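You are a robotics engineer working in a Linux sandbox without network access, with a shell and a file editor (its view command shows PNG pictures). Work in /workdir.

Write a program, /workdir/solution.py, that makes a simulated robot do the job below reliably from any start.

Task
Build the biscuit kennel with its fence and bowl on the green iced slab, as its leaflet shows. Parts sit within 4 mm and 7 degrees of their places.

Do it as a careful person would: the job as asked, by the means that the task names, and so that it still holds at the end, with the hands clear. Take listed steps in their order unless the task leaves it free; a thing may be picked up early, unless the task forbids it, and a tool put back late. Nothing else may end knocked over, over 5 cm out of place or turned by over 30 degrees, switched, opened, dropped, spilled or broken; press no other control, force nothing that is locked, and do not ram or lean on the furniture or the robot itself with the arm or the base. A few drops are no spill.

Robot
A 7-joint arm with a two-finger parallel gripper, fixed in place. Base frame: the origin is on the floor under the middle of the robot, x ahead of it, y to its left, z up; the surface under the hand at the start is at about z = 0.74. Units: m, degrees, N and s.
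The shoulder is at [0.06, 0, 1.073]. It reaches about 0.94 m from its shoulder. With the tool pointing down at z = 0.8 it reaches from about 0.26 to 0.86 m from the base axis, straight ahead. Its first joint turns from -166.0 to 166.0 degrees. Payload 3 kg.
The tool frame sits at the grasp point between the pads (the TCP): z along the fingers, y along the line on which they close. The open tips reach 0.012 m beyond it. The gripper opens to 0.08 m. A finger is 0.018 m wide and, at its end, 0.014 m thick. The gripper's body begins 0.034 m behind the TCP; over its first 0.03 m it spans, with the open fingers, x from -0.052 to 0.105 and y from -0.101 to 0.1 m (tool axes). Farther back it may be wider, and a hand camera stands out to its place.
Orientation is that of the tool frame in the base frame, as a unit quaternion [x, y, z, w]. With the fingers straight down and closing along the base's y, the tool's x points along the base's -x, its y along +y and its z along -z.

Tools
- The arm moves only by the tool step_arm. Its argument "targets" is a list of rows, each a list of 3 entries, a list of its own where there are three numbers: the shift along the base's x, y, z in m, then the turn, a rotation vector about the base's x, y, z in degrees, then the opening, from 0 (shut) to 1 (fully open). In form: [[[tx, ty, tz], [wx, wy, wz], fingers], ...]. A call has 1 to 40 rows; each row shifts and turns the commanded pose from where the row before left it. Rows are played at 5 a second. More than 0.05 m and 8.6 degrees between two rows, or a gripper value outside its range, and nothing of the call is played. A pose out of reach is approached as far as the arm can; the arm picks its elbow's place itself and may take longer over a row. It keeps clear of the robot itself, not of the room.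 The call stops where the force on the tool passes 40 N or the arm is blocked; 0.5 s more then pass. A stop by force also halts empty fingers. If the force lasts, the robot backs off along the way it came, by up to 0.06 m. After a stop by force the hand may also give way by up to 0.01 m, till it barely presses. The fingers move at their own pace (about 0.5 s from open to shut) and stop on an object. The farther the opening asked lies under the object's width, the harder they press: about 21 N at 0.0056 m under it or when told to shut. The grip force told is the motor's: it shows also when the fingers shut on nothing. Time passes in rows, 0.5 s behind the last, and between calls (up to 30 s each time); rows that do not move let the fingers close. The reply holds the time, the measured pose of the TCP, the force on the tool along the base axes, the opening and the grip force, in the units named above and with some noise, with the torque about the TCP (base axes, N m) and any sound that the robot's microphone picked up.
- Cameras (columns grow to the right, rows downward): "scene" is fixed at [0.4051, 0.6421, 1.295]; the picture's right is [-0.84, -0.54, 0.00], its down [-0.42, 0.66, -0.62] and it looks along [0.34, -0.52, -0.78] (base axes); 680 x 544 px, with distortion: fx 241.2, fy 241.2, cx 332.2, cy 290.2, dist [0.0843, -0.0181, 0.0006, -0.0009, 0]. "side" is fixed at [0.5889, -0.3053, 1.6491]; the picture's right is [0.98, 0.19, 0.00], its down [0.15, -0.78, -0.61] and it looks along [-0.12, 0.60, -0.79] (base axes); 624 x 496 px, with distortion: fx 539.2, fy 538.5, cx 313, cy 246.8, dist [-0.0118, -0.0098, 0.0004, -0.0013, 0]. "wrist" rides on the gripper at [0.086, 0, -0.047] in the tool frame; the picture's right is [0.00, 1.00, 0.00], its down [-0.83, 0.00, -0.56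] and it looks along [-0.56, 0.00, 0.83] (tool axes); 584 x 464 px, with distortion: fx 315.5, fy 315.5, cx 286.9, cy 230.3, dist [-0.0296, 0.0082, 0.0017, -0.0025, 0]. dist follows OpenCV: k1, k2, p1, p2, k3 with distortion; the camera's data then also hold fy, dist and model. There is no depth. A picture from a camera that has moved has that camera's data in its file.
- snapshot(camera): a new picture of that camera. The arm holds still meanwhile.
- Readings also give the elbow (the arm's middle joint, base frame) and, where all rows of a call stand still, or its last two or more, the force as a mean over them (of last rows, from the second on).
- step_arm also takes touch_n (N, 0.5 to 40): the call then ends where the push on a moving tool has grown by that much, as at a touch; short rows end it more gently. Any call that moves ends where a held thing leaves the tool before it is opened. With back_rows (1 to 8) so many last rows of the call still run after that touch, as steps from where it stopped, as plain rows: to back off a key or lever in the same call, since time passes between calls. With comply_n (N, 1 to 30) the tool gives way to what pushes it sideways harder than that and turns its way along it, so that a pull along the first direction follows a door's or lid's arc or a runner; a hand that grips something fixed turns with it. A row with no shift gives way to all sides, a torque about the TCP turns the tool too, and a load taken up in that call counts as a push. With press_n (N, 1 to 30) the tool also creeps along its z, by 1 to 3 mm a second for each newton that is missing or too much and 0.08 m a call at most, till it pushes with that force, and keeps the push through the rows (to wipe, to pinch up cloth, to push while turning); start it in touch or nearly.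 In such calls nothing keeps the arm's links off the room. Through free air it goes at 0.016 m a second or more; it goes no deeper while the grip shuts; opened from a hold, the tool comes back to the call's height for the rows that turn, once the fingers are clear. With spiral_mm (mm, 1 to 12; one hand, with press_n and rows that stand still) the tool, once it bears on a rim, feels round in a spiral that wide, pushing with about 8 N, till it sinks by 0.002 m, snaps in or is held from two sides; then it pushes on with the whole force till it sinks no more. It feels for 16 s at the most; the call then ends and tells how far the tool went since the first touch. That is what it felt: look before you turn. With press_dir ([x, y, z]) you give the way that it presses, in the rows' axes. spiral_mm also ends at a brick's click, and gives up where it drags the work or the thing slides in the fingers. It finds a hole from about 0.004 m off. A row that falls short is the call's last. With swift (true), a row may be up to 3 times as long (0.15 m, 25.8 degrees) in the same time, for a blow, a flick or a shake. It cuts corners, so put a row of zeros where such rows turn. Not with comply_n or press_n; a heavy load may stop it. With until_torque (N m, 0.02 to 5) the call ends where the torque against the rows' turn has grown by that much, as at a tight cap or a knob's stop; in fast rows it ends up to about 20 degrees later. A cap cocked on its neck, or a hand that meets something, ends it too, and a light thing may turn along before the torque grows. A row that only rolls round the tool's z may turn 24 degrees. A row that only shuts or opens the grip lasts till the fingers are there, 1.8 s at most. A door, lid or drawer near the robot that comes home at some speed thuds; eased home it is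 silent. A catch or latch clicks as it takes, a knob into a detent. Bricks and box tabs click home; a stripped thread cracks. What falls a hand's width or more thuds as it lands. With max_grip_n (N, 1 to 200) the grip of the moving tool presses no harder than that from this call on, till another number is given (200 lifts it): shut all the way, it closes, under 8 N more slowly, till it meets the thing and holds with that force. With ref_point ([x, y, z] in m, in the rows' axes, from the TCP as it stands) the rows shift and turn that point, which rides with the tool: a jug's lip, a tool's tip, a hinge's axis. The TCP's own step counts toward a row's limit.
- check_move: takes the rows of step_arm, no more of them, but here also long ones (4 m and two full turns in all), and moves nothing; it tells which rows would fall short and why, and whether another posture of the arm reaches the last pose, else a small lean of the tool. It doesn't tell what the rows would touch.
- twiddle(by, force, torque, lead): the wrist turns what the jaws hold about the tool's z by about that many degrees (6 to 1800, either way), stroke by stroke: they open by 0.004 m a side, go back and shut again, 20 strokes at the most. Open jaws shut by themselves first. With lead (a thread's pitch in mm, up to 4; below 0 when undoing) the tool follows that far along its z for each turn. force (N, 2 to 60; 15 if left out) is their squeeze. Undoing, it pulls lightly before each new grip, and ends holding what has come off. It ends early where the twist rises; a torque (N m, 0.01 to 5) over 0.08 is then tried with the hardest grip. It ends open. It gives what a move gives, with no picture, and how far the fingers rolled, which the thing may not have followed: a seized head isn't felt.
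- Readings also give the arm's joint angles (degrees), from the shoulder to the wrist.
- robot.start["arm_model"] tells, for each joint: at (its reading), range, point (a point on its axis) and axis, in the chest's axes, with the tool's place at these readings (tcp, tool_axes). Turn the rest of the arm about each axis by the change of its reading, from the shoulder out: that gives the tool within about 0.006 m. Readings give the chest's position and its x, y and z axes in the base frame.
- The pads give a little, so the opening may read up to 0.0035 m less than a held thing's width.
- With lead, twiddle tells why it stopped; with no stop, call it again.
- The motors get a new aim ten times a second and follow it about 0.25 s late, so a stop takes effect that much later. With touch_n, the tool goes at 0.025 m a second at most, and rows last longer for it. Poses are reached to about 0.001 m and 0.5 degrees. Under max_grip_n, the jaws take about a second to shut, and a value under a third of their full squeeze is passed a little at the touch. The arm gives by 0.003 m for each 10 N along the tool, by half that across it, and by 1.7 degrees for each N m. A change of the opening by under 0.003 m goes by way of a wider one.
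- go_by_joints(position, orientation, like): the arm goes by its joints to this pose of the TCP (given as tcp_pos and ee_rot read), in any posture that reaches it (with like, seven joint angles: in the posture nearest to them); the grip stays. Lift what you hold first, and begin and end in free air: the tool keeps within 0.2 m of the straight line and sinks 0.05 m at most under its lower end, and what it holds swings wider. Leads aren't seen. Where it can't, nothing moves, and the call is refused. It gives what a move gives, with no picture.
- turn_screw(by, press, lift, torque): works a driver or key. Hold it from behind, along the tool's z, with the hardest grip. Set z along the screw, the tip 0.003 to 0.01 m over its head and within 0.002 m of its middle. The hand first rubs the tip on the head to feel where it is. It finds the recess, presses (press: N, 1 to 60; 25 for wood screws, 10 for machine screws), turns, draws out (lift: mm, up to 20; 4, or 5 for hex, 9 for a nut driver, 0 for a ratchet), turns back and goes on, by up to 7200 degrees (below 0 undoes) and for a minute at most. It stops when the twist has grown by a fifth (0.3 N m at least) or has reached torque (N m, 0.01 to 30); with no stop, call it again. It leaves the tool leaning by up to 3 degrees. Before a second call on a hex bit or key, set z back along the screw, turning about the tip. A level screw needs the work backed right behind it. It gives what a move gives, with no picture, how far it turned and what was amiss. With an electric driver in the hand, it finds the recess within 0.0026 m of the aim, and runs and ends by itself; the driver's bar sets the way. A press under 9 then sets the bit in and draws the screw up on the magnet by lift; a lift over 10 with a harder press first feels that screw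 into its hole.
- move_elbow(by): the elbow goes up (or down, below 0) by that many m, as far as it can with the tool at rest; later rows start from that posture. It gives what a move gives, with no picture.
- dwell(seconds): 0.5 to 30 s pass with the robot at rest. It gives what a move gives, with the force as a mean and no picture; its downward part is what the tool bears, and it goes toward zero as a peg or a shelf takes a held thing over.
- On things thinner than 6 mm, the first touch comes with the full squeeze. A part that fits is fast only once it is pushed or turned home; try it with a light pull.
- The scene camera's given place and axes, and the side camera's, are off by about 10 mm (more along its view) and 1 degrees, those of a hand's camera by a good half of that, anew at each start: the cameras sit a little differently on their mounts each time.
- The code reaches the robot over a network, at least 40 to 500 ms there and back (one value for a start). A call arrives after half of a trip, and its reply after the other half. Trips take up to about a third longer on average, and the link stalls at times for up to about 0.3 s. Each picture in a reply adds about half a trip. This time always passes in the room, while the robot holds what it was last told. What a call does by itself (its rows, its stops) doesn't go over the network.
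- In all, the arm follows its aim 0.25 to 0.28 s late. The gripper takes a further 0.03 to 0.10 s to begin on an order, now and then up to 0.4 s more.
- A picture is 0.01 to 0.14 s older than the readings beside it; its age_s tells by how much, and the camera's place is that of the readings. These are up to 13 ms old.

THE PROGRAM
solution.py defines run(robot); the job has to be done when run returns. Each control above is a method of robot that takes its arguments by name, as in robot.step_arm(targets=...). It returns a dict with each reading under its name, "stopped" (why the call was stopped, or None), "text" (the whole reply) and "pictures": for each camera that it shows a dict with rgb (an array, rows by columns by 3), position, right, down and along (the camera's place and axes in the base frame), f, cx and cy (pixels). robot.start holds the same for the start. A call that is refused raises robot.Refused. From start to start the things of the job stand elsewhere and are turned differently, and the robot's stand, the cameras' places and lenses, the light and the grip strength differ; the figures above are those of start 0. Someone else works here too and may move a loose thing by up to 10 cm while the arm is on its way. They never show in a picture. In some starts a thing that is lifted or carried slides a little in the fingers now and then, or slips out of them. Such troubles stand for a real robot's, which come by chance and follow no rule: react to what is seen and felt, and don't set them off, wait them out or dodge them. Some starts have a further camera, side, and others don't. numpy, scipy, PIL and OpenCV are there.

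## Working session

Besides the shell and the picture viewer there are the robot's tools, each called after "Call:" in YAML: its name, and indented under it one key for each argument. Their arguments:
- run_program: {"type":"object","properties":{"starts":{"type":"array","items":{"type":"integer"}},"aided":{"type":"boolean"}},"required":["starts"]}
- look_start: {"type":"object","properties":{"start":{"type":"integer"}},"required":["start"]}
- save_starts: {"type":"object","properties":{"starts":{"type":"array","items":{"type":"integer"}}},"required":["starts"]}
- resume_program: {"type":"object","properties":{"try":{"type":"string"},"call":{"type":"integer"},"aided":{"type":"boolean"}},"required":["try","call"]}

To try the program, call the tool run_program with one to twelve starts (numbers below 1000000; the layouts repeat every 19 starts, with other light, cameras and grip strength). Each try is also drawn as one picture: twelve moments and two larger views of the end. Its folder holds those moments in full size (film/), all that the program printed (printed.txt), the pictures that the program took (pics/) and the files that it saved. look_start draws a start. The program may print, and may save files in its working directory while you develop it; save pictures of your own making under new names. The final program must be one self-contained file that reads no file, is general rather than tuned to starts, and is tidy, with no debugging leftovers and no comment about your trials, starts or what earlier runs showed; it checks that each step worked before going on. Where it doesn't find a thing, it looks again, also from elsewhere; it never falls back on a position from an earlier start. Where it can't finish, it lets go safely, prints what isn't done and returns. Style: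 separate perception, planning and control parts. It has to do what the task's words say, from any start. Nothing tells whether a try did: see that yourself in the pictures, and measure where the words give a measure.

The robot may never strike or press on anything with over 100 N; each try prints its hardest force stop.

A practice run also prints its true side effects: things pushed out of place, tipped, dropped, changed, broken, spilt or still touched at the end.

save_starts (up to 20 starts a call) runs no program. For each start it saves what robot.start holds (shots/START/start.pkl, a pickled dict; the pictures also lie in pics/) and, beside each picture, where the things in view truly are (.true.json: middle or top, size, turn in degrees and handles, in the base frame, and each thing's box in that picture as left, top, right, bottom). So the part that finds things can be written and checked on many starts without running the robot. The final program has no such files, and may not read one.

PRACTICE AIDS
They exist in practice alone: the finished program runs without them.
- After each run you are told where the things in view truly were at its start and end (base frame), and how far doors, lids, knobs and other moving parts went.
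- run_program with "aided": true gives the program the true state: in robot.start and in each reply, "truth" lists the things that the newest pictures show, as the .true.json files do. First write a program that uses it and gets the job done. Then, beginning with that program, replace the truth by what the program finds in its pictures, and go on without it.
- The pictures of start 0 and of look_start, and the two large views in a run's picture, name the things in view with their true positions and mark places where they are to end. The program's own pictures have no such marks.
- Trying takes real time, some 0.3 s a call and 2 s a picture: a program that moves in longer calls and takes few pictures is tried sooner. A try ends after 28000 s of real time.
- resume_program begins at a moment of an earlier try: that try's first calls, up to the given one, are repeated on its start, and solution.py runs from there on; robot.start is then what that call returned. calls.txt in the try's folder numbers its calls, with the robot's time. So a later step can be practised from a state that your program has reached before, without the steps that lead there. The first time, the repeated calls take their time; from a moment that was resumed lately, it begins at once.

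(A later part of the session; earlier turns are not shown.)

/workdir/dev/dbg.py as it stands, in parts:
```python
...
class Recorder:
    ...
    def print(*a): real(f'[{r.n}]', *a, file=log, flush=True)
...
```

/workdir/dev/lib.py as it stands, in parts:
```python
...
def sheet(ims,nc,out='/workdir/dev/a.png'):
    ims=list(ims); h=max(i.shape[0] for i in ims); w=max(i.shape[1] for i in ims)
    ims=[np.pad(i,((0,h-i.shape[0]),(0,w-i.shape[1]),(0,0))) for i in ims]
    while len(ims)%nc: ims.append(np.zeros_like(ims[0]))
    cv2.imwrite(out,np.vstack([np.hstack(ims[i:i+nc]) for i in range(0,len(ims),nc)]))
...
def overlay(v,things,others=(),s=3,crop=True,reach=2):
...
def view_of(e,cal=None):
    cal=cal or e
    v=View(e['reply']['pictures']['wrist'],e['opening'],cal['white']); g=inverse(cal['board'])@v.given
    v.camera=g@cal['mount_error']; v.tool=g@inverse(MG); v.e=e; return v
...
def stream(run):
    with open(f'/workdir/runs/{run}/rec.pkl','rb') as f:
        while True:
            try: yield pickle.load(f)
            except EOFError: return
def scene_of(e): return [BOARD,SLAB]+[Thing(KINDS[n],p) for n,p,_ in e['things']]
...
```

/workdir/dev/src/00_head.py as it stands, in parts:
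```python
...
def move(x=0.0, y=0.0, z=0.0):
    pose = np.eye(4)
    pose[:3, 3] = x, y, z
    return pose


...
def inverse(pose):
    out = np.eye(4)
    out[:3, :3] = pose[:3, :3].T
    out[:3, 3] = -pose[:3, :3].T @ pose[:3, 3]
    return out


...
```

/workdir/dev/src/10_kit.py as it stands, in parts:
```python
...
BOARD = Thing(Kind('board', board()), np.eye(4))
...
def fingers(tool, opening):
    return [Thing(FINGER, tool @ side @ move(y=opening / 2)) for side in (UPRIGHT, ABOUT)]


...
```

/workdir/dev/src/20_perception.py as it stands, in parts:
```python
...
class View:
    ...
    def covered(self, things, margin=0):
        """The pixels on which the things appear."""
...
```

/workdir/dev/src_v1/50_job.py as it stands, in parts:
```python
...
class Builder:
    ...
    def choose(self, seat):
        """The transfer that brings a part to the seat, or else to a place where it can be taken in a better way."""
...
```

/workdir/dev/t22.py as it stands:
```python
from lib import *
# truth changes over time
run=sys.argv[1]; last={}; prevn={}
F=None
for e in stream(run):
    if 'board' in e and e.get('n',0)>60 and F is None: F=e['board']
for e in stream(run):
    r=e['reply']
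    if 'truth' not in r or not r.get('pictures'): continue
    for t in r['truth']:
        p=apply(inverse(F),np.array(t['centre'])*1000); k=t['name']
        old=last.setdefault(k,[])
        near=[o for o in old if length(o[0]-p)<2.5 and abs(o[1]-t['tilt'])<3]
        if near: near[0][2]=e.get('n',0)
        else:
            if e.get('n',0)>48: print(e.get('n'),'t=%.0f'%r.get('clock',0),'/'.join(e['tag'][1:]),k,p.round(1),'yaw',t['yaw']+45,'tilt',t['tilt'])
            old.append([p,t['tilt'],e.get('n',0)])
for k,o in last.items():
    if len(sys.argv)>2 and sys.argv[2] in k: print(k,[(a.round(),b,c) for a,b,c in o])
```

```bash
cd /workdir; for s in 88 89 90 91 92; do echo "== $s"; grep "Setback\|END\|Traceback\|Error\|PARK\|stuck\|!!\|SLAB\|Not done\|review" runs/016_start$s/log.txt | grep -v "review 0 \[\]" | cut -c1-190 | head -26; done
```

```text
== 88
[154] Setback: INJECTED drop at row 17/31.
[165]    review 1 []
[232]    SLAB MOVED [-0.6  0.2  0.   0.   0.  -0. ] 0.6062132651349436 0.8068420676012962
[252]    review 0 ['roof [-106.5   65.8  109.8] yaw 85.2 tilt 166.8 q 0.37']
[252] left roof: roof PARK roof [-150.  -105.8   59.6] yaw -120.0 tilt 75.0 q 1.00 cost 15.6 from [-103.8   66.    98.1] w 65.6 h -4 lean 47 post [76. 68. 78.] h 150 lean 45 post [318.  16. 
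[255] Setback: the roof is not where it was.
[265]    SLAB MOVED [ 0.7 -0.3 -0.   0.   0.   0. ] 0.6973633478116694 0.8988119745216147
[273]    review 0 ['roof [-135.8   55.8   97.5] yaw -124.9 tilt 11.9 q 0.36']
[275] Setback: the roof is not where it was.
[284]    review 0 ['roof [-24.9  60.8  96. ] yaw -3.2 tilt 33.3 q 0.50', 'side wall [-90.1  60.1  18.4] yaw 90.1 tilt 0.0 q 0.50']
[288] Setback: the roof is not where it was.
[297]    review 0 ['side wall [-90.1  60.1  18.4] yaw 90.1 tilt 0.0 q 0.50', 'roof [-24.9  60.8  96. ] yaw -3.2 tilt 33.3 q 0.50']
[301] Setback: the roof is not where it was.
[311]    review 0 ['side wall [-90.1  60.1  18.4] yaw 90.1 tilt 0.0 q 0.50', 'roof [208.5  76.9  24.1] yaw 1.8 tilt 149.9 q 0.66']
[319]    review 0 ['side wall [-90.1  60.1  18.4] yaw 90.1 tilt 0.0 q 0.50', 'roof [-114.6   81.9  101.2] yaw -46.1 tilt 13.6 q 0.39']
[321] Setback: the roof is not where it was.
[330]    review 0 ['side wall [-90.1  60.1  18.4] yaw 90.1 tilt 0.0 q 0.50', 'roof [210.9  78.   22.4] yaw -0.3 tilt 149.8 q 0.50']
[338]    review 0 ['side wall [-90.1  60.1  18.4] yaw 90.1 tilt 0.0 q 0.50', 'roof [210.9  78.   22.4] yaw -0.3 tilt 149.8 q 0.50', 'roof [-107.    96.3  109.1] yaw 34.8 tilt 166.4 q 0.46']
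[355]    review 0 ['side wall [-90.1  60.1  18.4] yaw 90.1 tilt 0.0 q 0.50', 'roof [210.9  78.   22.4] yaw -0.3 tilt 149.8 q 0.50']
[364]    review 0 ['side wall [-90.1  60.1  18.4] yaw 90.1 tilt 0.0 q 0.50', 'roof [210.9  78.   22.4] yaw -0.3 tilt 149.8 q 0.50', 'roof [-94.9  73.7 105.9] yaw -23.8 tilt 13.6 q 0.54']
[373] Setback: the fingers have not closed on the roof.
[384]    review 0 ['roof [210.9  78.   22.4] yaw -0.3 tilt 149.8 q 0.71', 'roof [-76.9  65.4  97.9] yaw -0.0 tilt 34.6 q 0.71', 'closed gable [-47.1 104.5  17.7] yaw 178.3 tilt 2.0 q 0.62', 
[385] Not done: back gable, right wall, left roof, right roof, ridge stick, bowl, post 1, post 2, post 3, post 4, side rail, front rail.
[385] END ['back gable'] clock 1104.2 calls 385 cpu 475
== 89
[81] Setback: INJECTED drop at row 9/22.
[91]    review 0 ['post [-193.3   68.2    0.5] yaw 0.1 tilt 0.0 q 0.72', 'roof [215.3  84.9   0.1] yaw 180.0 tilt 0.0 q 0.54']
[223] Setback: INJECTED drop at row 14/22.
[235]    review 0 ['side wall [-90.3  59.6  17.8] yaw 89.8 tilt 0.0 q 0.70', 'post [-193.3   68.2    0.5] yaw 0.1 tilt 0.0 q 0.72']
[285] Setback: stopped in row 9: the held thing left the tool; the commanded pose is now the measured one.
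[295]    review 0 ['side wall [-90.3  59.6  17.8] yaw 89.8 tilt 0.0 q 0.70', 'post [-193.3   68.2    0.5] yaw 0.1 tilt 0.0 q 0.72']
[461]    review 0 ['side wall [-90.3  59.6  17.8] yaw 89.8 tilt 0.0 q 0.70']
[462] END [] clock 1112.8 calls 462 cpu 164
== 90
[50]    review 1 []
[140] Setback: INJECTED drop at row 14/29.
[150]    review 1 []
[233] left wall: side wall PARK side wall [269.   60.    3.8] yaw 90.0 tilt 90.0 q 1.00 cost 22.3 from [-220.2    9.8   12.3] w 61.6 h 167 lean 8 post [196.  19. -65.] h 90 lean 0 post [ 61.
[257] left wall: side wall PARK side wall [ 109.  -120.    57.7] yaw 0.0 tilt 90.0 q 1.00 cost 18.8 from [299.8  60.3   3.8] w 61.6 h 90 lean 22 post [135.  15. -38.] h 90 lean 68 post [ 31.
[281] left wall: side wall PARK side wall [280.   60.   -0.2] yaw 90.0 tilt 0.0 q 1.00 cost 7.8 from [ 139.3 -119.5   57.4] w 8 h -0 lean 66 post [136.  89.  56.] h 90 lean 24 post [117.  17
[315] Setback: something is in the way.
[340]    review 0 ['roof [384.   49.6   0.3] yaw 3.4 tilt 0.0 q 0.65']
[373] Setback: INJECTED drop at row 12/31.
[383]    review 0 ['roof [384.   49.6   0.3] yaw 3.4 tilt 0.0 q 0.65']
[464] Setback: INJECTED drop at row 13/18.
[475]    review 0 ['bowl [89.5 29.2 38. ] yaw 100.0 tilt 125.0 q 0.54']
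[483]    review 0 ['bowl [89.5 29.2 38. ] yaw 100.0 tilt 125.0 q 0.61']
[483] bowl: ridge stick PARK bowl [260.   80.    5.9] yaw 120.0 tilt 90.0 q 1.00 cost 5.1 from [-50.4  60.8 124.6] w 12 h 90 lean 0 post [138.  47.  -0.] h 120 lean 0 post [ 42.  51. -55.]
[503] ridge stick: roof PARK ridge stick [-180.   -20.    -0.2] yaw 0.0 tilt 0.0 q 1.00 cost 6.2 from [-14.4  59.4 107.8] w 18 h 60 lean 35 post [119.  59.  17.] h 60 lean 0 post [197.  28. 
[527] right roof: roof PARK roof [180.   40.   -0.2] yaw 0.0 tilt 0.0 q 1.00 cost 6.9 from [-86.4  60.  107.6] w 18 h 135 lean 35 post [121.  58. -33.] h 135 lean 0 post [110.  40. -65.]
[550] left roof: side wall PARK roof [ 120.  -120.    -0.2] yaw 30.0 tilt 0.0 q 1.00 cost 2.3 from [-89.5  60.   49.1] w 8 h 90 lean 0 post [136.  41.   3.] h 30 lean 0 post [283.  23.  40.]
[575] left wall: side wall PARK side wall [340.   40.   -0.2] yaw 120.0 tilt 0.0 q 1.00 cost 2.5 from [-11.1  60.5  48.9] w 8 h 90 lean 0 post [135.  41.  -4.] h 120 lean 0 post [ 44.  54. -
[595] right wall: doorway gable PARK side wall [-220.    80.    -0.2] yaw 180.0 tilt 0.0 q 1.00 cost 3.3 from [-50.   20.8  67.6] w 8 h 180 lean 0 post [178.  39. -90.] h 180 lean 0 post [ 9
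[619] front gable: bowl PARK doorway gable [ 189.1 -140.    15.8] yaw 180.0 tilt 90.0 q 1.00 cost 24.8 from [90.8 21.8 32.7] w 32 h 91 lean 12 post [162.  35.  -9.] h -0 lean 38 post [197.  
[644] Setback: the bowl is not where it was.
[654]    review 0 ['roof [-181.   -20.5    0.3] yaw -1.0 tilt 0.0 q 0.64']
[819] Setback: INJECTED drop at row 5/14.
[830]    review 0 ['bowl [63.5 72.8 18.3] yaw -180.0 tilt 0.0 q 0.63']
[898] post 4: post PARK post [-200.  -140.    -0.1] yaw 75.0 tilt 0.0 q 1.00 cost 10.6 from [-265.8   30.4   10.3] w 14 h 39 lean 21 post [98. 53. 62.] h 75 lean 60 post [378.  17. 102.]
[901] Setback: the post is not where it was.
== 91
[83] Setback: INJECTED drop at row 10/22.
[220] Setback: INJECTED drop at row 22/29.
[254] Setback: the bowl is not where it was.
[276] Setback: INJECTED drop at row 11/20.
[366] Setback: stopped in row 28: the held thing left the tool; the commanded pose is now the measured one.
[435]    SLAB MOVED [-0.4  1.1 -0.   0.  -0.  -0.3] 0.646302423773086 0.9638034993152855
[447] Setback: INJECTED drop at row 18/23.
[471]    SLAB MOVED [ 0.3 -1.   0.  -0.  -0.   0.3] 0.7267425312371185 1.1221258445693185
[598] Not done: front rail.
[598] END ['front rail'] clock 1336.5 calls 598 cpu 276
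== 92
[82] Setback: INJECTED drop at row 12/22.
[92]    review 0 ['roof [215.1  85.    0.3] yaw -0.0 tilt 0.0 q 0.72']
[355]    SLAB MOVED [-0.6 -0.1  0.  -0.  -0.  -0. ] 0.885241322404977 1.0866128254748768
[383] END [] clock 908.2 calls 383 cpu 154
```

```bash
cd /workdir; for s in 90; do echo "== $s"; grep "Setback\|END\|Traceback\|Error\|PARK\|stuck\|!!\|SLAB\|Not done\|review" runs/016_start$s/log.txt | grep -v "review 0 \[\]" | cut -c1-150 | tail -n +26; done;  for s in 93 94 96; do echo "== $s"; grep "Setback\|END\|Traceback\|Error\|PARK\|stuck\|!!\|SLAB\|Not done" runs/016_start$s/log.txt | grep -v "review 0 \[\]" | cut -c1-150 | head -30; done
```

```text
== 90
[901] Setback: the post is not where it was.
[912]    review 0 ['bowl [63.5 72.8 18.3] yaw -180.0 tilt 0.0 q 0.63']
[912] post 4: post PARK post [-340.    14.9    6.9] yaw 180.0 tilt 90.0 q 1.00 cost 45.7 from [-276.    35.5    7.1] w 50 h 156 lean 0 post [120.  38.
[935] post 4: post PARK post [-340.    55.     6.9] yaw 180.0 tilt 90.0 q 1.00 cost 45.6 from [-342.4   39.5    7.3] w 50 h -180 lean 0 post [ 92.  42
[958] post 4: post PARK post [-340.    14.9    6.9] yaw 180.0 tilt 90.0 q 1.00 cost 45.8 from [-343.5   81.8    7.2] w 50 h 180 lean 0 post [ 53.  49.
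[983] post 4: post PARK post [-340.   -25.1    6.9] yaw 180.0 tilt 90.0 q 1.00 cost 45.7 from [-341.5   40.     7.1] w 50 h -180 lean 0 post [ 92.  42
[1002] Setback: the post is not where it was.
[1012]    review 0 ['bowl [63.5 72.8 18.3] yaw -180.0 tilt 0.0 q 0.63']
[1012] post 4: post PARK post [-340.   -65.     6.9] yaw 180.0 tilt 90.0 q 1.00 cost 46.0 from [-346.7   -0.2    7.1] w 50 h 180 lean 0 post [126.  37
[1038] post 4: post PARK post [-212.5 -161.7    6.9] yaw 150.0 tilt 90.0 q 1.00 cost 15.4 from [-340.7  -39.3    7.1] w 50 h -180 lean 0 post [163.  3
[1060] post 4: post PARK post [ 160.  -140.    -0.1] yaw 105.0 tilt 0.0 q 1.00 cost 9.9 from [-199.7 -140.4    6.7] w 14 h 60 lean 30 post [226.  51. 
[1074] Setback: stopped in row 9: the held thing left the tool; the commanded pose is now the measured one.
[1096]    review 0 ['bowl [63.5 72.8 18.3] yaw -180.0 tilt 0.0 q 0.63']
[1096] post 4: post PARK post [ 160.  -140.    -0.1] yaw 105.0 tilt 0.0 q 1.00 cost 10.4 from [  83.9 -106.2    7.1] w 14 h 81 lean 30 post [172.  63.
[1119] Not done: post 4, side rail, front rail.
[1119] END ['post 4'] clock 3093.5 calls 1119 cpu 1103
== 93
[87] Setback: INJECTED drop at row 13/22.
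[186] right roof: roof PARK roof [140.  -80.   -0.2] yaw 90.0 tilt 0.0 q 1.00 cost 12.0 from [335.   59.7  11.9] w 18 h -132 lean 39 post [   6.   18.
[240]    SLAB MOVED [ 0.1 -1.  -0.   0.   0.   0.1] 0.6240674805351786 0.9197271976989428
[260] Setback: INJECTED drop at row 18/26.
[271] bowl: bowl PARK bowl [105.2 -80.    8.3] yaw -0.0 tilt 35.0 q 1.00 cost 15.7 from [  4.3 -17.3  29.9] w 32 h -46 lean 47 post [172.  14.  97.] h
[285]    SLAB MOVED [ 0.1  1.6  0.   0.  -0.  -0.4] 0.5994610498370251 0.8968331294974955
[293]    SLAB MOVED [-0.2 -1.2 -0.   0.  -0.   0.3] 0.7382224803408293 1.0993634147142968
[303] Setback: the fingers have not closed on the bowl.
[323] Setback: stopped in row 7: the held thing left the tool; the commanded pose is now the measured one.
[368] Setback: INJECTED drop at row 18/37.
[413] Setback: INJECTED drop at row 9/23.
[476] post 4: post PARK post [-205.1  -60.     6.9] yaw 90.0 tilt 90.0 q 1.00 cost 46.0 from [-228.5   38.1    7.7] w 50 h 1 lean 0 post [45. 51. 98.]
[498]    SLAB MOVED [-0.1  1.   0.  -0.   0.   0.1] 0.48941700934376314 0.6934484099578149
[498] post 4: post PARK post [-205.1 -100.     6.9] yaw -90.0 tilt 90.0 q 1.00 cost 45.6 from [-179.3  -59.     6.7] w 50 h 90 lean 0 post [143.  35. 
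[521] post 4: post PARK post [ 120.  -140.    -0.1] yaw 90.0 tilt 0.0 q 1.00 cost 12.3 from [-180.1 -101.8    7. ] w 14 h -180 lean 22 post [190.  31.
[533] Setback: the arm fell short.
[573]    SLAB MOVED [ 0.5 -0.9  0.   0.  -0.  -0.1] 0.39571655163103236 0.9251473968827805
[617] Setback: INJECTED drop at row 30/40.
[668] END [] clock 1918.3 calls 668 cpu 477
== 94
[235] Setback: INJECTED drop at row 28/32.
[246] post 1: bowl PARK post [180.   60.   -0.2] yaw 75.0 tilt 0.0 q 1.00 cost 6.2 from [62.8 73.1 28.4] w 32 h -180 lean 8 post [  79.   50. -111.] h
[267] bowl: ridge stick PARK bowl [180.  -60.    5.9] yaw 90.0 tilt 90.0 q 1.00 cost 5.1 from [-49.9  60.  124.6] w 12 h 90 lean 0 post [131.  48.  -9
[289] ridge stick: roof PARK ridge stick [-180.   -20.    -0.2] yaw 0.0 tilt 0.0 q 1.00 cost 6.2 from [-13.6  60.1 108.1] w 18 h 60 lean 35 post [87. 
[308] right roof: roof PARK roof [  94.2 -110.    59.6] yaw 30.0 tilt 75.0 q 1.00 cost 12.9 from [-85.7  61.4 107.9] w 65.6 h 81 lean 45 post [23. 99.
[327] Setback: the roof is not where it was.
[338] left roof: side wall PARK roof [-300.     0.    -0.2] yaw 180.0 tilt 0.0 q 1.00 cost 3.2 from [-89.7  59.7  49.3] w 8 h 90 lean 0 post [135.  41
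[358] left wall: side wall PARK side wall [260.   20.   -0.2] yaw 90.0 tilt 0.0 q 1.00 cost 3.2 from [-10.3  60.6  48.7] w 8 h 90 lean 0 post [122.  4
[379] right wall: doorway gable PARK side wall [-60.  -80.   -0.2] yaw 180.0 tilt 0.0 q 1.00 cost 3.4 from [-49.9  20.3  68.2] w 8 h -180 lean 0 post 
[400] front gable: post PARK doorway gable [-185.1 -140.     6.9] yaw 0.0 tilt 90.0 q 1.00 cost 51.6 from [-13.5 -21.9  25.1] w 14 h -163 lean 22 post
[504] right roof: roof PARK roof [260.    8.4  59.6] yaw 180.0 tilt 75.0 q 1.00 cost 53.6 from [ 72.3 -69.4   9.5] w 65.6 h -60 lean 52 post [281.  19
[527] Setback: the roof is not where it was.
[672] Not done: right roof, ridge stick, bowl, post 1, post 2, post 3, post 4, side rail, front rail.
[672] END ['right roof'] clock 1904.5 calls 672 cpu 1105
== 96
[80] Setback: INJECTED drop at row 10/22.
[158] Setback: INJECTED drop at row 19/24.
[225] left wall: side wall PARK side wall [ 140.  -100.    -0.2] yaw 60.0 tilt 0.0 q 1.00 cost 2.0 from [-10.8  60.   48.5] w 8 h 90 lean 0 post [171.
[246] right wall: doorway gable PARK side wall [-160.  -120.    -0.2] yaw 150.0 tilt 0.0 q 1.00 cost 3.1 from [-49.7  20.2  67.7] w 8 h 180 lean 0 pos
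[268] front gable: side wall PARK doorway gable [-149.    60.     3.8] yaw -90.0 tilt 90.0 q 1.00 cost 56.3 from [-173.8    9.3    3.5] w 61.6 h -89 l
[275] Setback: the fingers touched something on their way to the side wall.
[348] front gable: side wall PARK doorway gable [-149.    60.     3.8] yaw -90.0 tilt 90.0 q 1.00 cost 56.1 from [-173.9    8.7    3.3] w 61.6 h -89 l
[355] Setback: the fingers touched something on their way to the side wall.
[422] front gable: side wall PARK doorway gable [-149.    60.     3.8] yaw -90.0 tilt 90.0 q 1.00 cost 56.1 from [-173.5    9.     3.4] w 61.6 h -89 l
[444]    SLAB MOVED [ 3.   1.3 -0.   0.  -0.   0.1] 0.29964417277778327 0.768781376402924
[457]    SLAB MOVED [ 0.9 -1.1 -0.   0.   0.   0.3] 0.3695836094501339 0.9194786301930696
[498]    SLAB MOVED [-0.6  0.3  0.  -0.   0.  -0.1] 0.7189114626024371 0.9280644439268532
[498] left wall: side wall PARK side wall [-160.  -100.    -0.2] yaw 120.0 tilt 0.0 q 1.00 cost 1.9 from [-10.2  60.5  48.7] w 8 h 90 lean 0 post [169
[520] right wall: doorway gable PARK side wall [ 140.  -100.    -0.2] yaw 60.0 tilt 0.0 q 1.00 cost 2.1 from [-50.4  19.7  67.8] w 8 h 180 lean 0 post
[540] front gable: side wall PARK doorway gable [-149.    20.     3.8] yaw -90.0 tilt 90.0 q 1.00 cost 58.1 from [-184.    61.7    3.5] w 61.6 h -91 l
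[564]    SLAB MOVED [ 5.9  1.9 -0.  -0.  -0.   0.8] 0.1557615180430124 0.9103145029588263
[589]    SLAB MOVED [-1.  -0.1  0.   0.   0.   0. ] 0.6106149708526752 0.9491746784131979
[617] left wall: side wall PARK side wall [-149.  -100.     3.8] yaw -90.0 tilt 90.0 q 1.00 cost 27.0 from [-185.1   21.4    3.6] w 61.6 h 90 lean 0 p
[637] left wall: side wall PARK side wall [-133.2 -155.5   57.7] yaw 150.0 tilt 90.0 q 1.00 cost 21.9 from [-178.5  -99.2    3.9] w 61.6 h -91 lean 22
[646] Setback: the fingers touched something on their way to the side wall.
[716] left wall: side wall PARK side wall [-133.2 -155.5   57.7] yaw 150.0 tilt 90.0 q 1.00 cost 21.6 from [-177.9  -99.2    3.6] w 61.6 h -91 lean 22
[725] Setback: the fingers touched something on their way to the side wall.
[739] left wall: side wall PARK side wall [-133.2 -155.5   57.7] yaw 150.0 tilt 90.0 q 1.00 cost 21.9 from [-178.   -99.2    3.4] w 61.6 h -91 lean 22
[749]   !! call 749 t=2119 ['build', 'work_on', 'move_part', 'grasp', 'creep', 'play', 'send'] stops so far: 1, the hardest at 40 N | stopped in row 1
[749] Setback: stopped in row 11: the force on the tool passed its limit at 40 N (the readings are from after the stop); the commanded pose is now the
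[763] left wall: side wall PARK side wall [-133.2 -155.5   57.7] yaw 150.0 tilt 90.0 q 1.00 cost 21.7 from [-178.1  -99.3    3.6] w 61.6 h -91 lean 22
[774] Setback: the fingers touched something on their way to the side wall.
[775] Not done: left wall, left roof, right roof, ridge stick, bowl, post 1, post 2, post 3, post 4, side rail, front rail.
[775] END ['left wall'] clock 2205.8 calls 775 cpu 628
```

```bash
cd /workdir/dev; python t22.py 016_start88 | cut -c1-150 | head -20; cat t23.py
```

```text
63 t=0 work_on/move_part/carry/regard_held/look closed biscuit gable [-48.9  98.6  94.8] yaw 0.0 tilt 0
72 t=0 work_on/move_part/examine/look closed biscuit gable [-50.3 100.   67.8] yaw 0.0 tilt 0
85 t=0 work_on/move_part/carry/regard_held/look biscuit doorway gable [-49.6  21.5  93.8] yaw 0.0 tilt 1
94 t=0 work_on/move_part/examine/look biscuit doorway gable [-49.6  20.1  67.8] yaw 0.0 tilt 0
108 t=0 work_on/move_part/carry/regard_held/look biscuit side wall [-11.4  59.7 142.8] yaw -90.0 tilt 0
118 t=0 work_on/move_part/examine/look biscuit side wall [-10.7  60.4  48.8] yaw -90.0 tilt 0
133 t=0 work_on/move_part/carry/regard_held/look biscuit side wall [-90.6  59.7 141.8] yaw -90.0 tilt 0
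140 t=0 work_on/move_part/examine/look biscuit side wall [-90.6  59.7  48.8] yaw -90.0 tilt 0
158 t=0 recover/search/look_around/look_at/look dark biscuit roof [205.   77.9  11.8] yaw 180.0 tilt 150
232 t=0 work_on/move_part/carry/regard_held/look dark biscuit roof [-84.2  60.4 137.8] yaw 180.0 tilt 35
241 t=0 work_on/move_part/examine/look dark biscuit roof [-86.4  61.1 107.8] yaw 181.0 tilt 35
378 t=0 recover/search/look_around/look_at/look closed biscuit gable [-47.4 100.   67.8] yaw 0.0 tilt 0
378 t=0 recover/search/look_around/look_at/look biscuit side wall [-87.8  59.7  48.8] yaw -90.0 tilt 0
378 t=0 recover/search/look_around/look_at/look dark biscuit roof [-82.8  64.7 107.8] yaw 180.0 tilt 35
from lib import *
run=sys.argv[1]; a,b=int(sys.argv[2]),int(sys.argv[3]); ims=[]
for e in stream(run):
    if a<=e.get('n',-1)<=b:
        r=e['reply']
        if 'tcp_pos' in r:
            T=inverse(e['board'])@frame(Rotation.from_quat(r['ee_rot']).as_matrix(),np.array(r['tcp_pos'])*1000)
            print(e['n'],'/'.join(e['tag'][2:]),'t',r['clock'],T[:3,3].round(1),'h %.0f lean %.0f'%(split_turn(T)[0],length(split_turn(T)[1])),'F',(np.array(r['wrist_force'])@e['board'][:3,:3]).round(1),'op',round(r['opening']*1000,1),r['grip_force'],len(e['args'].get('targets',[])),r['stopped'])
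            if len(sys.argv)>4: print(r['text'])
        elif e['call']=='snapshot':
            print(e['n'],'snapshot',[(t['name'],apply(inverse(e['board']),np.array(t['centre'])*1000).round(1),t['yaw'],t['tilt']) for t in r.get('truth',[]) if 'board' in t['name'] or 'bowl' in t['name'] or 'slab' in t['name']])
            ims.append(bgr(view_of(e))[::-1,::-1])
if ims: sheet(ims,min(3,len(ims)))
```

```bash
cd /workdir/dev; python t23.py 016_start96 268 276 | cut -c1-200; cp a.png b.png; grep -n "touched\|examine" ../runs/016_start96/log.txt | awk -F'[][]' '$2>266 && $2<277 || $2>636 && $2<648 || $2>738 && $2<750' | cut -c1-150;  python t23.py 016_start96 743 749 | cut -c1-200; python t22.py 016_start96 | grep -i "wall\|post" | cut -c1-150 | tail -22
```

```text
268 snapshot [('little carob bowl', array([ -40. , -183.4,    0.7]), 107.0, 0), ('white baking board', array([ 0.3, -0.3,  1.7]), -45.0, 0), ('iced lawn slab', array([ 0.3, 54.9, 13.7]), -45.0, 0)]
269 approach/travel/play/send t 750.9 [-123.4   -5.6  109.2] h -89 lean 22 F [-0.2 -0.1  1. ] op 67.8 0.0 28 None
270 snapshot [('little carob bowl', array([ -40. , -183.4,    0.7]), 107.0, 0), ('white baking board', array([ 0.3, -0.3,  1.7]), -45.0, 0), ('iced lawn slab', array([ 0.3, 54.9, 13.7]), -45.0, 0)]
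271 approach/examine/feel/creep/play/send t 756.4 [-172.9  -27.7   58.6] h -89 lean 22 F [-0.5  0.4 -0. ] op 67.8 0.0 19 None
272 snapshot [('little carob bowl', array([ -40. , -183.4,    0.7]), 107.0, 0), ('white baking board', array([ 0.3, -0.3,  1.7]), -45.0, 0), ('iced lawn slab', array([ 0.3, 54.9, 13.7]), -45.0, 0)]
273 move_part/grasp/settle/feel/creep/play/send t 759.4 [-172.9  -34.7   44.5] h -89 lean 22 F [-0.2  0.1  0.3] op 67.8 0.0 6 None
274 move_part/grasp/settle/feel/creep/play/send t 760.6 [-172.9  -33.5   44.4] h -89 lean 22 F [-0.1 -0.1  0.6] op 67.8 0.1 1 None
275 move_part/grasp/creep/play/send t 763.3 [-173.1  -40.5   26.2] h -89 lean 22 F [-0.1 -0.2  0.2] op 67.7 0.0 11 stopped in row 10: the force on the tool changed by as much as was asked; the command
276 free_hand/back_off/creep/play/send t 765.5 [-174.   -28.9   55.2] h -89 lean 22 F [-0.4  0.8  0.8] op 67.8 0.0 6 None
59:[268]      examine doorway gable [-160.2 -120.4   -0.3] yaw 149.9 tilt 0.0 q 1.06 [0.5 0.1]
61:[270]      examine side wall [-144.2    8.7    2. ] yaw 91.7 tilt 90.0 q 1.04 [2.5 0.5]
62:[272]      examine side wall [-143.     9.4    3.3] yaw 91.3 tilt 90.0 q 1.02 [0.6 0. ]
63:[275]      touched [-0.3  4.6  9.6  0.1 -0.2  0.1]
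64:[275] Setback: the fingers touched something on their way to the side wall.
153:[637]      examine side wall [-147.5  -99.5    3.9] yaw -90.7 tilt 90.0 q 1.08 [1.7 0.7]
155:[639]      examine side wall [-146.9  -99.5    3.7] yaw -90.8 tilt 90.0 q 1.17 [0.7 0.1]
156:[641]      examine side wall [-146.9  -99.6    3.6] yaw -90.7 tilt 90.0 q 1.24 [0.7 0.1]
157:[646]      touched [-1.1  1.7  5.6  0.5 -0.1 -0.4]
158:[646] Setback: the fingers touched something on their way to the side wall.
168:[743]      examine side wall [-146.9  -99.5    3.6] yaw -90.7 tilt 90.0 q 1.17 [0.3 0. ]
169:[745]      examine side wall [-147.1  -99.7    3.6] yaw -90.7 tilt 90.0 q 1.22 [0.3 0. ]
743 snapshot [('little carob bowl', array([ -51.8, -184.9,    0.7]), 107.0, 0), ('white baking board', array([-8. , -2.5,  1.7]), -45.0, 0), ('iced lawn slab', array([ 0.2, 55.3, 13.7]), -44.0, 0)]
744 approach/examine/feel/creep/play/send t 2110.3 [-178.3 -107.2   58.4] h -91 lean 22 F [-0.4 -0.1 -0.1] op 74.9 0.1 19 None
745 snapshot [('little carob bowl', array([ -51.8, -184.9,    0.7]), 107.0, 0), ('white baking board', array([-8. , -2.5,  1.7]), -45.0, 0), ('iced lawn slab', array([ 0.2, 55.3, 13.7]), -44.0, 0)]
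746 move_part/grasp/settle/feel/creep/play/send t 2113.4 [-178.6 -112.7   44.7] h -91 lean 22 F [ 0.2 -0.5 -0.2] op 74.9 0.1 5 None
747 move_part/grasp/settle/feel/creep/play/send t 2114.6 [-178.7 -112.6   44.8] h -91 lean 22 F [ 0.5 -0.4 -0.3] op 74.9 0.1 1 None
748 move_part/grasp/settle/feel/creep/play/send t 2115.7 [-177.8 -113.8   44.7] h -90 lean 22 F [-0.5  1.4 -0.5] op 74.9 0.0 1 None
749 move_part/grasp/creep/play/send t 2118.6 [-177.9 -122.4   22.4] h -90 lean 22 F [-0.3 -0.6 -0.6] op 74.9 0.0 11 stopped in row 11: the force on the tool passed its limit at 40 N (the readings are 
127 t=0 work_on/move_part/carry/regard_held/look biscuit side wall [-11.   59.1 143.7] yaw -90.0 tilt 0
138 t=0 work_on/move_part/insert/regard_held/look biscuit side wall [ -8.2  59.1 132.7] yaw -90.0 tilt 2
147 t=0 work_on/move_part/examine/look biscuit side wall [-11.   60.5  48.7] yaw -90.0 tilt 0
162 t=0 recover/search/look_around/look_at/look biscuit side wall [-173.6    9.7    3.7] yaw -89.0 tilt 90
162 t=0 recover/search/look_around/look_at/look green striped fence post [-375.2   -5.1    6.7] yaw 100.0 tilt 90
237 t=0 work_on/move_part/carry/regard_held/look biscuit side wall [ 141.  -100.   124.7] yaw -120.0 tilt 0
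244 t=0 work_on/move_part/examine/look biscuit side wall [ 139.6 -100.    30.7] yaw -120.0 tilt 0
435 t=0 work_on/move_part/carry/regard_held/look biscuit side wall [-181.4   59.9   98.7] yaw -91.0 tilt 90
442 t=0 work_on/move_part/examine/look biscuit side wall [-181.4   61.3    3.7] yaw -91.0 tilt 90
480 t=0 work_on/move_part/carry/regard_held/look biscuit side wall [ -3.9  60.5 143.7] yaw -90.0 tilt 0
486 t=0 work_on/move_part/insert/regard_held/look biscuit side wall [ -4.6  59.8 130.7] yaw -90.0 tilt 0
496 t=0 work_on/move_part/examine/look biscuit side wall [-6.8 60.5 48.7] yaw -90.0 tilt 0
511 t=0 work_on/move_part/carry/regard_held/look biscuit side wall [-157.4 -101.4  124.7] yaw -59.0 tilt 0
518 t=0 work_on/move_part/examine/look biscuit side wall [-156.7 -100.7   30.7] yaw -59.0 tilt 0
553 t=0 work_on/move_part/carry/regard_held/look biscuit side wall [-175.1   21.    99.7] yaw -89.0 tilt 90
562 t=0 work_on/move_part/examine/look biscuit side wall [-177.2   20.3    3.7] yaw -89.0 tilt 90
605 t=0 work_on/move_part/carry/regard_held/look biscuit side wall [ -2.5  63.4 142.7] yaw -89.0 tilt 0
615 t=0 work_on/move_part/examine/look biscuit side wall [-2.5 61.9 48.7] yaw -89.0 tilt 0
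629 t=0 work_on/move_part/carry/regard_held/look biscuit side wall [-168.  -100.6   97.7] yaw -89.0 tilt 90
635 t=0 work_on/move_part/examine/look biscuit side wall [-168.   -99.2    3.7] yaw -90.0 tilt 90
```

```bash
cd /workdir/dev; cat > t54.py <<'E'
from lib import *
run=sys.argv[1]; ns=list(map(int,sys.argv[2:])); ims=[]
for e in stream(run):
    if e.get('n') in ns:
        v=view_of(e); sc=scene_of(e); ims.append(cv2.resize(overlay(v,sc[2:] if not os.environ.get('RAW') else [],sc,2,crop=False),None,fx=.6,fy=.6,interpolation=cv2.INTER_AREA))
    if e.get('n',0)>max(ns): break
sheet(ims,2)
E
python t54.py 016_start96 270 272 743 745; grep -n "PARK" ../runs/016_start96/log.txt | sed -n '3p;12p' | cut -c100-330; python - <<'E'
from lib import *
for e in stream('016_start96'):
    if e.get('n') in (275,646,749): print(e['reply']['text'][:900]); print(e['args']['targets'][:3])
E
```

```text
0 cost 56.3 from [-173.8    9.3    3.5] w 61.6 h -89 lean 22 post [ 204.   51. -179.] h -90 lean 22 post [ 153.   57. -178.]
t 21.9 from [-178.   -99.2    3.4] w 61.6 h -91 lean 22 post [ 284.   43. -179.] h -120 lean 68 post [443.  69. -55.]
clock: 763.3
tcp_pos: [0.4129, 0.3781, 0.7755]
ee_rot: [0.903, 0.386, -0.174, 0.076]
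wrist_force: [-0.2, -0.1, 0.2]
wrist_torque: [0.0, 0.0, -0.02]
opening: 0.0677
grip_force: 0.0
joint angles: [30.6, 35.5, 16.5, 114.9, -12.1, 53.5, -171.2]
elbow: [0.2619, 0.1444, 1.2849]
joints allow a turn about the tool's z of: [330.0, -60.0]
chest position: [-0.0002, 0.0002, 1.0731]
chest axes: [[1.0, 0.0, 0.0], [0.0, 1.0, 0.0], [0.0, 0.0, 1.0]]
stopped in row 10: the force on the tool changed by as much as was asked; the commanded pose now lies on the row's line, as far along as the tool got
[[[-0.0007, -0.0007, -0.0025], [-0.0, 0.0, -0.0], 0.845], [[-0.0007, -0.0008, -0.0026], [-0.0, 0.0, -0.0], 0.845], [[-0.0008, -0.0007, -0.0025], [-0.0, 0.0, -0.0], 0.845]]
clock: 1830.3
tcp_pos: [0.3568, 0.3157, 0.7719]
ee_rot: [0.908, 0.376, -0.172, 0.072]
wrist_force: [-0.5, -0.1, -0.4]
wrist_torque: [0.0, -0.03, 0.0]
opening: 0.0748
grip_force: 0.1
joint angles: [35.0, 25.8, 10.7, 133.1, -6.5, 43.3, -173.8]
elbow: [0.2237, 0.1313, 1.3228]
joints allow a turn about the tool's z of: [340.0, -70.0]
chest position: [-0.0002, 0.0002, 1.0731]
chest axes: [[1.0, 0.0, 0.0], [0.0, 1.0, 0.0], [0.0, 0.0, 1.0]]
stopped in row 10: the force on the tool changed by as much as was asked; the commanded pose now lies on the row's line, as far along as the tool got
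[[[-0.0007, -0.0008, -0.0028], [-0.0, -0.0, 0.0], 0.945], [[-0.0008, -0.0007, -0.0027], [-0.0, -0.0, 0.0], 0.945], [[-0.0007, -0.0008, -0.0028], [-0.1, -0.0, 0.1], 0.945]]
clock: 2118.6
tcp_pos: [0.3584, 0.3154, 0.7717]
ee_rot: [0.905, 0.382, -0.173, 0.075]
wrist_force: [-0.6, -0.2, -0.6]
wrist_torque: [0.02, 0.02, -0.01]
opening: 0.0749
grip_force: 0.0
joint angles: [14.3, 29.7, 29.9, 132.1, -21.5, 46.1, -163.8]
elbow: [0.2624, 0.094, 1.3107]
joints allow a turn about the tool's z of: [340.0, -70.0]
chest position: [-0.0002, 0.0002, 1.0731]
chest axes: [[1.0, 0.0, 0.0], [0.0, 1.0, 0.0], [0.0, 0.0, 1.0]]
stops so far: 1, the hardest at 40 N
stopped in row 11: the force on the tool passed its limit at 40 N (the readings are from after the stop); the commanded pose is now the measured one
[[[-0.0007, -0.0007, -0.0025], [-0.0, 0.0, -0.0], 0.945], [[-0.0008, -0.0007, -0.0026], [-0.0, 0.0, -0.0], 0.945], [[-0.0007, -0.0008, -0.0025], [-0.0, 0.0, -0.0], 0.945]]
```

View /workdir/dev/a.png

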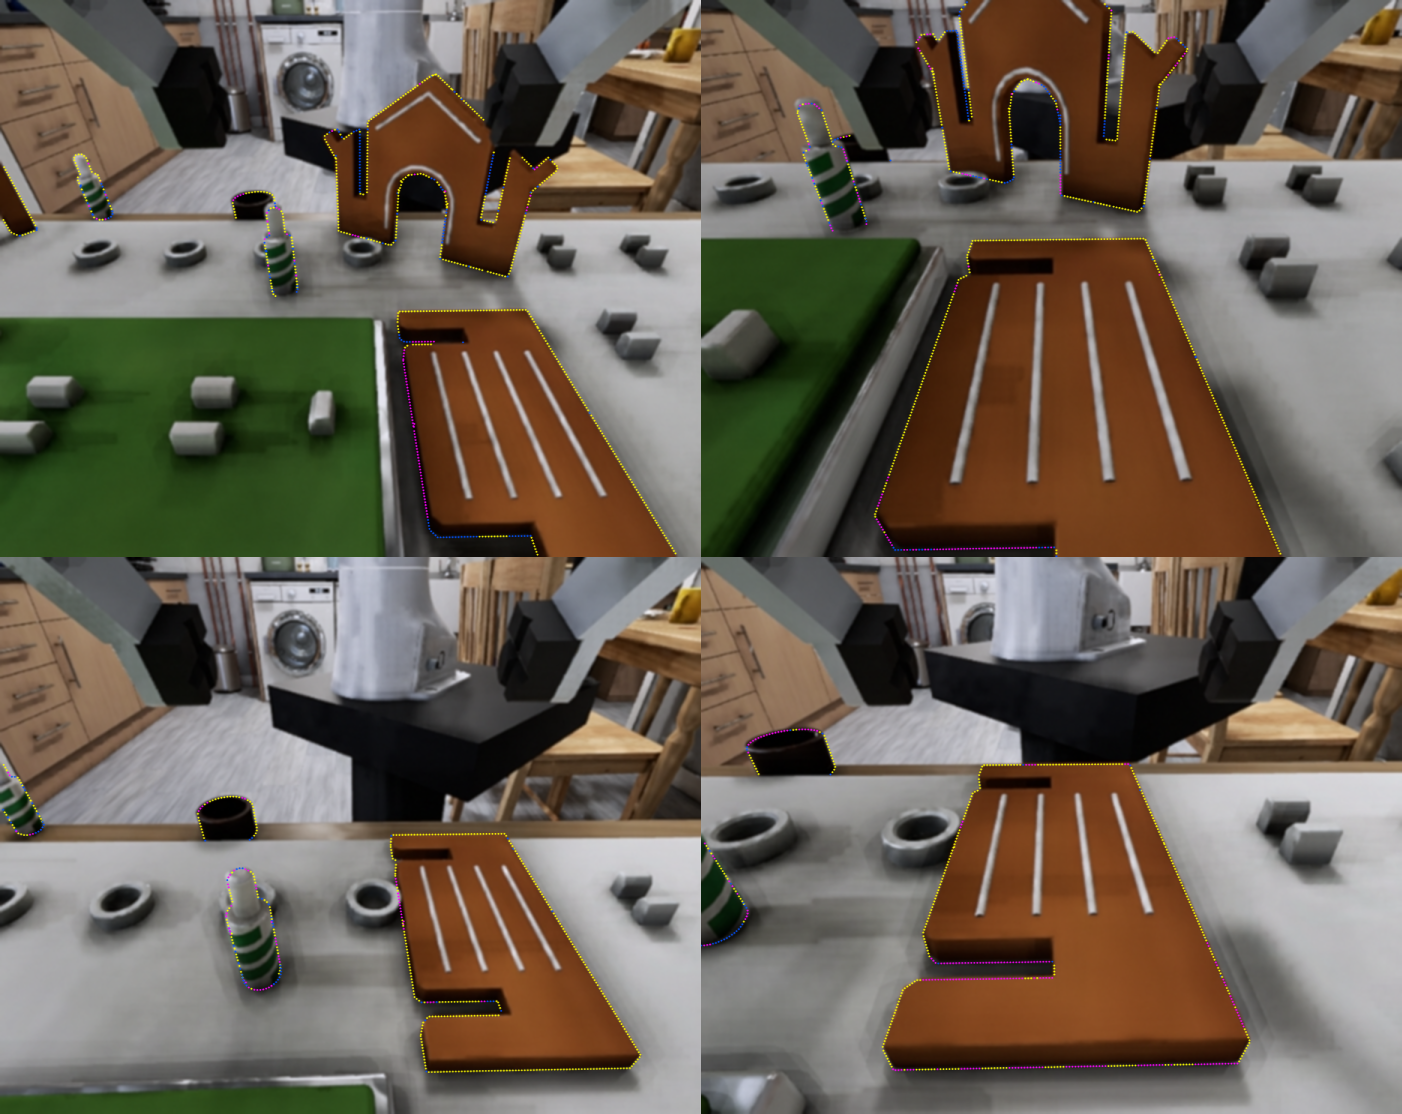

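```bash
cd /workdir/dev; cat > t55.py <<'E'
from lib import *
ims=[]
for run in sys.argv[1:]:
    sh=[]
    for e in stream(run):
        if e['call']=='snapshot': sh.append(e)
        if len(sh)==25: break
    vs=[view_of(e,sh[-1]) for e in sh[:24]]; acc=[]
    for v in vs:
        pl=v.lens@(inverse(v.camera)@move(-410,-175,5))[:3][:,[0,1,3]]*(.5,.5,1)
        im=cv2.warpPerspective(v.rgb,pl,(1640,330),flags=cv2.WARP_INVERSE_MAP|cv2.INTER_LINEAR); ok=cv2.warpPerspective((v.valid*~v.covered(fingers(v.tool,v.opening))).astype(np.uint8),pl,(1640,330),flags=cv2.WARP_INVERSE_MAP)>0
        X,Y=np.meshgrid(np.arange(1640)*.5-410,np.arange(330)*.5-175); d=np.hypot(X-v.camera[0,3],Y-v.camera[1,3]); acc.append((im,np.where(ok,d,1e9)))
    best=np.argmin([a[1] for a in acc],axis=0); im=np.choose(best[...,None],[a[0] for a in acc])
    im=(im[:,:,::-1].clip(0,1)*255).astype(np.uint8).copy()
    for s in BOARD.kind.solids[1:]:
        cv2.polylines(im,[cv2.convexHull(((s.corners[:,:2]+(410,175))*2).round().astype(np.int32))],True,(0,0,255),1)
    im=im[::-1].copy(); cv2.putText(im,run,(10,30),0,.8,(255,0,0),2); ims.append(im)
sheet(ims,1)
E
python t55.py 016_start96 016_start88 016_start90 016_start93
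```

```text
(no output)
```

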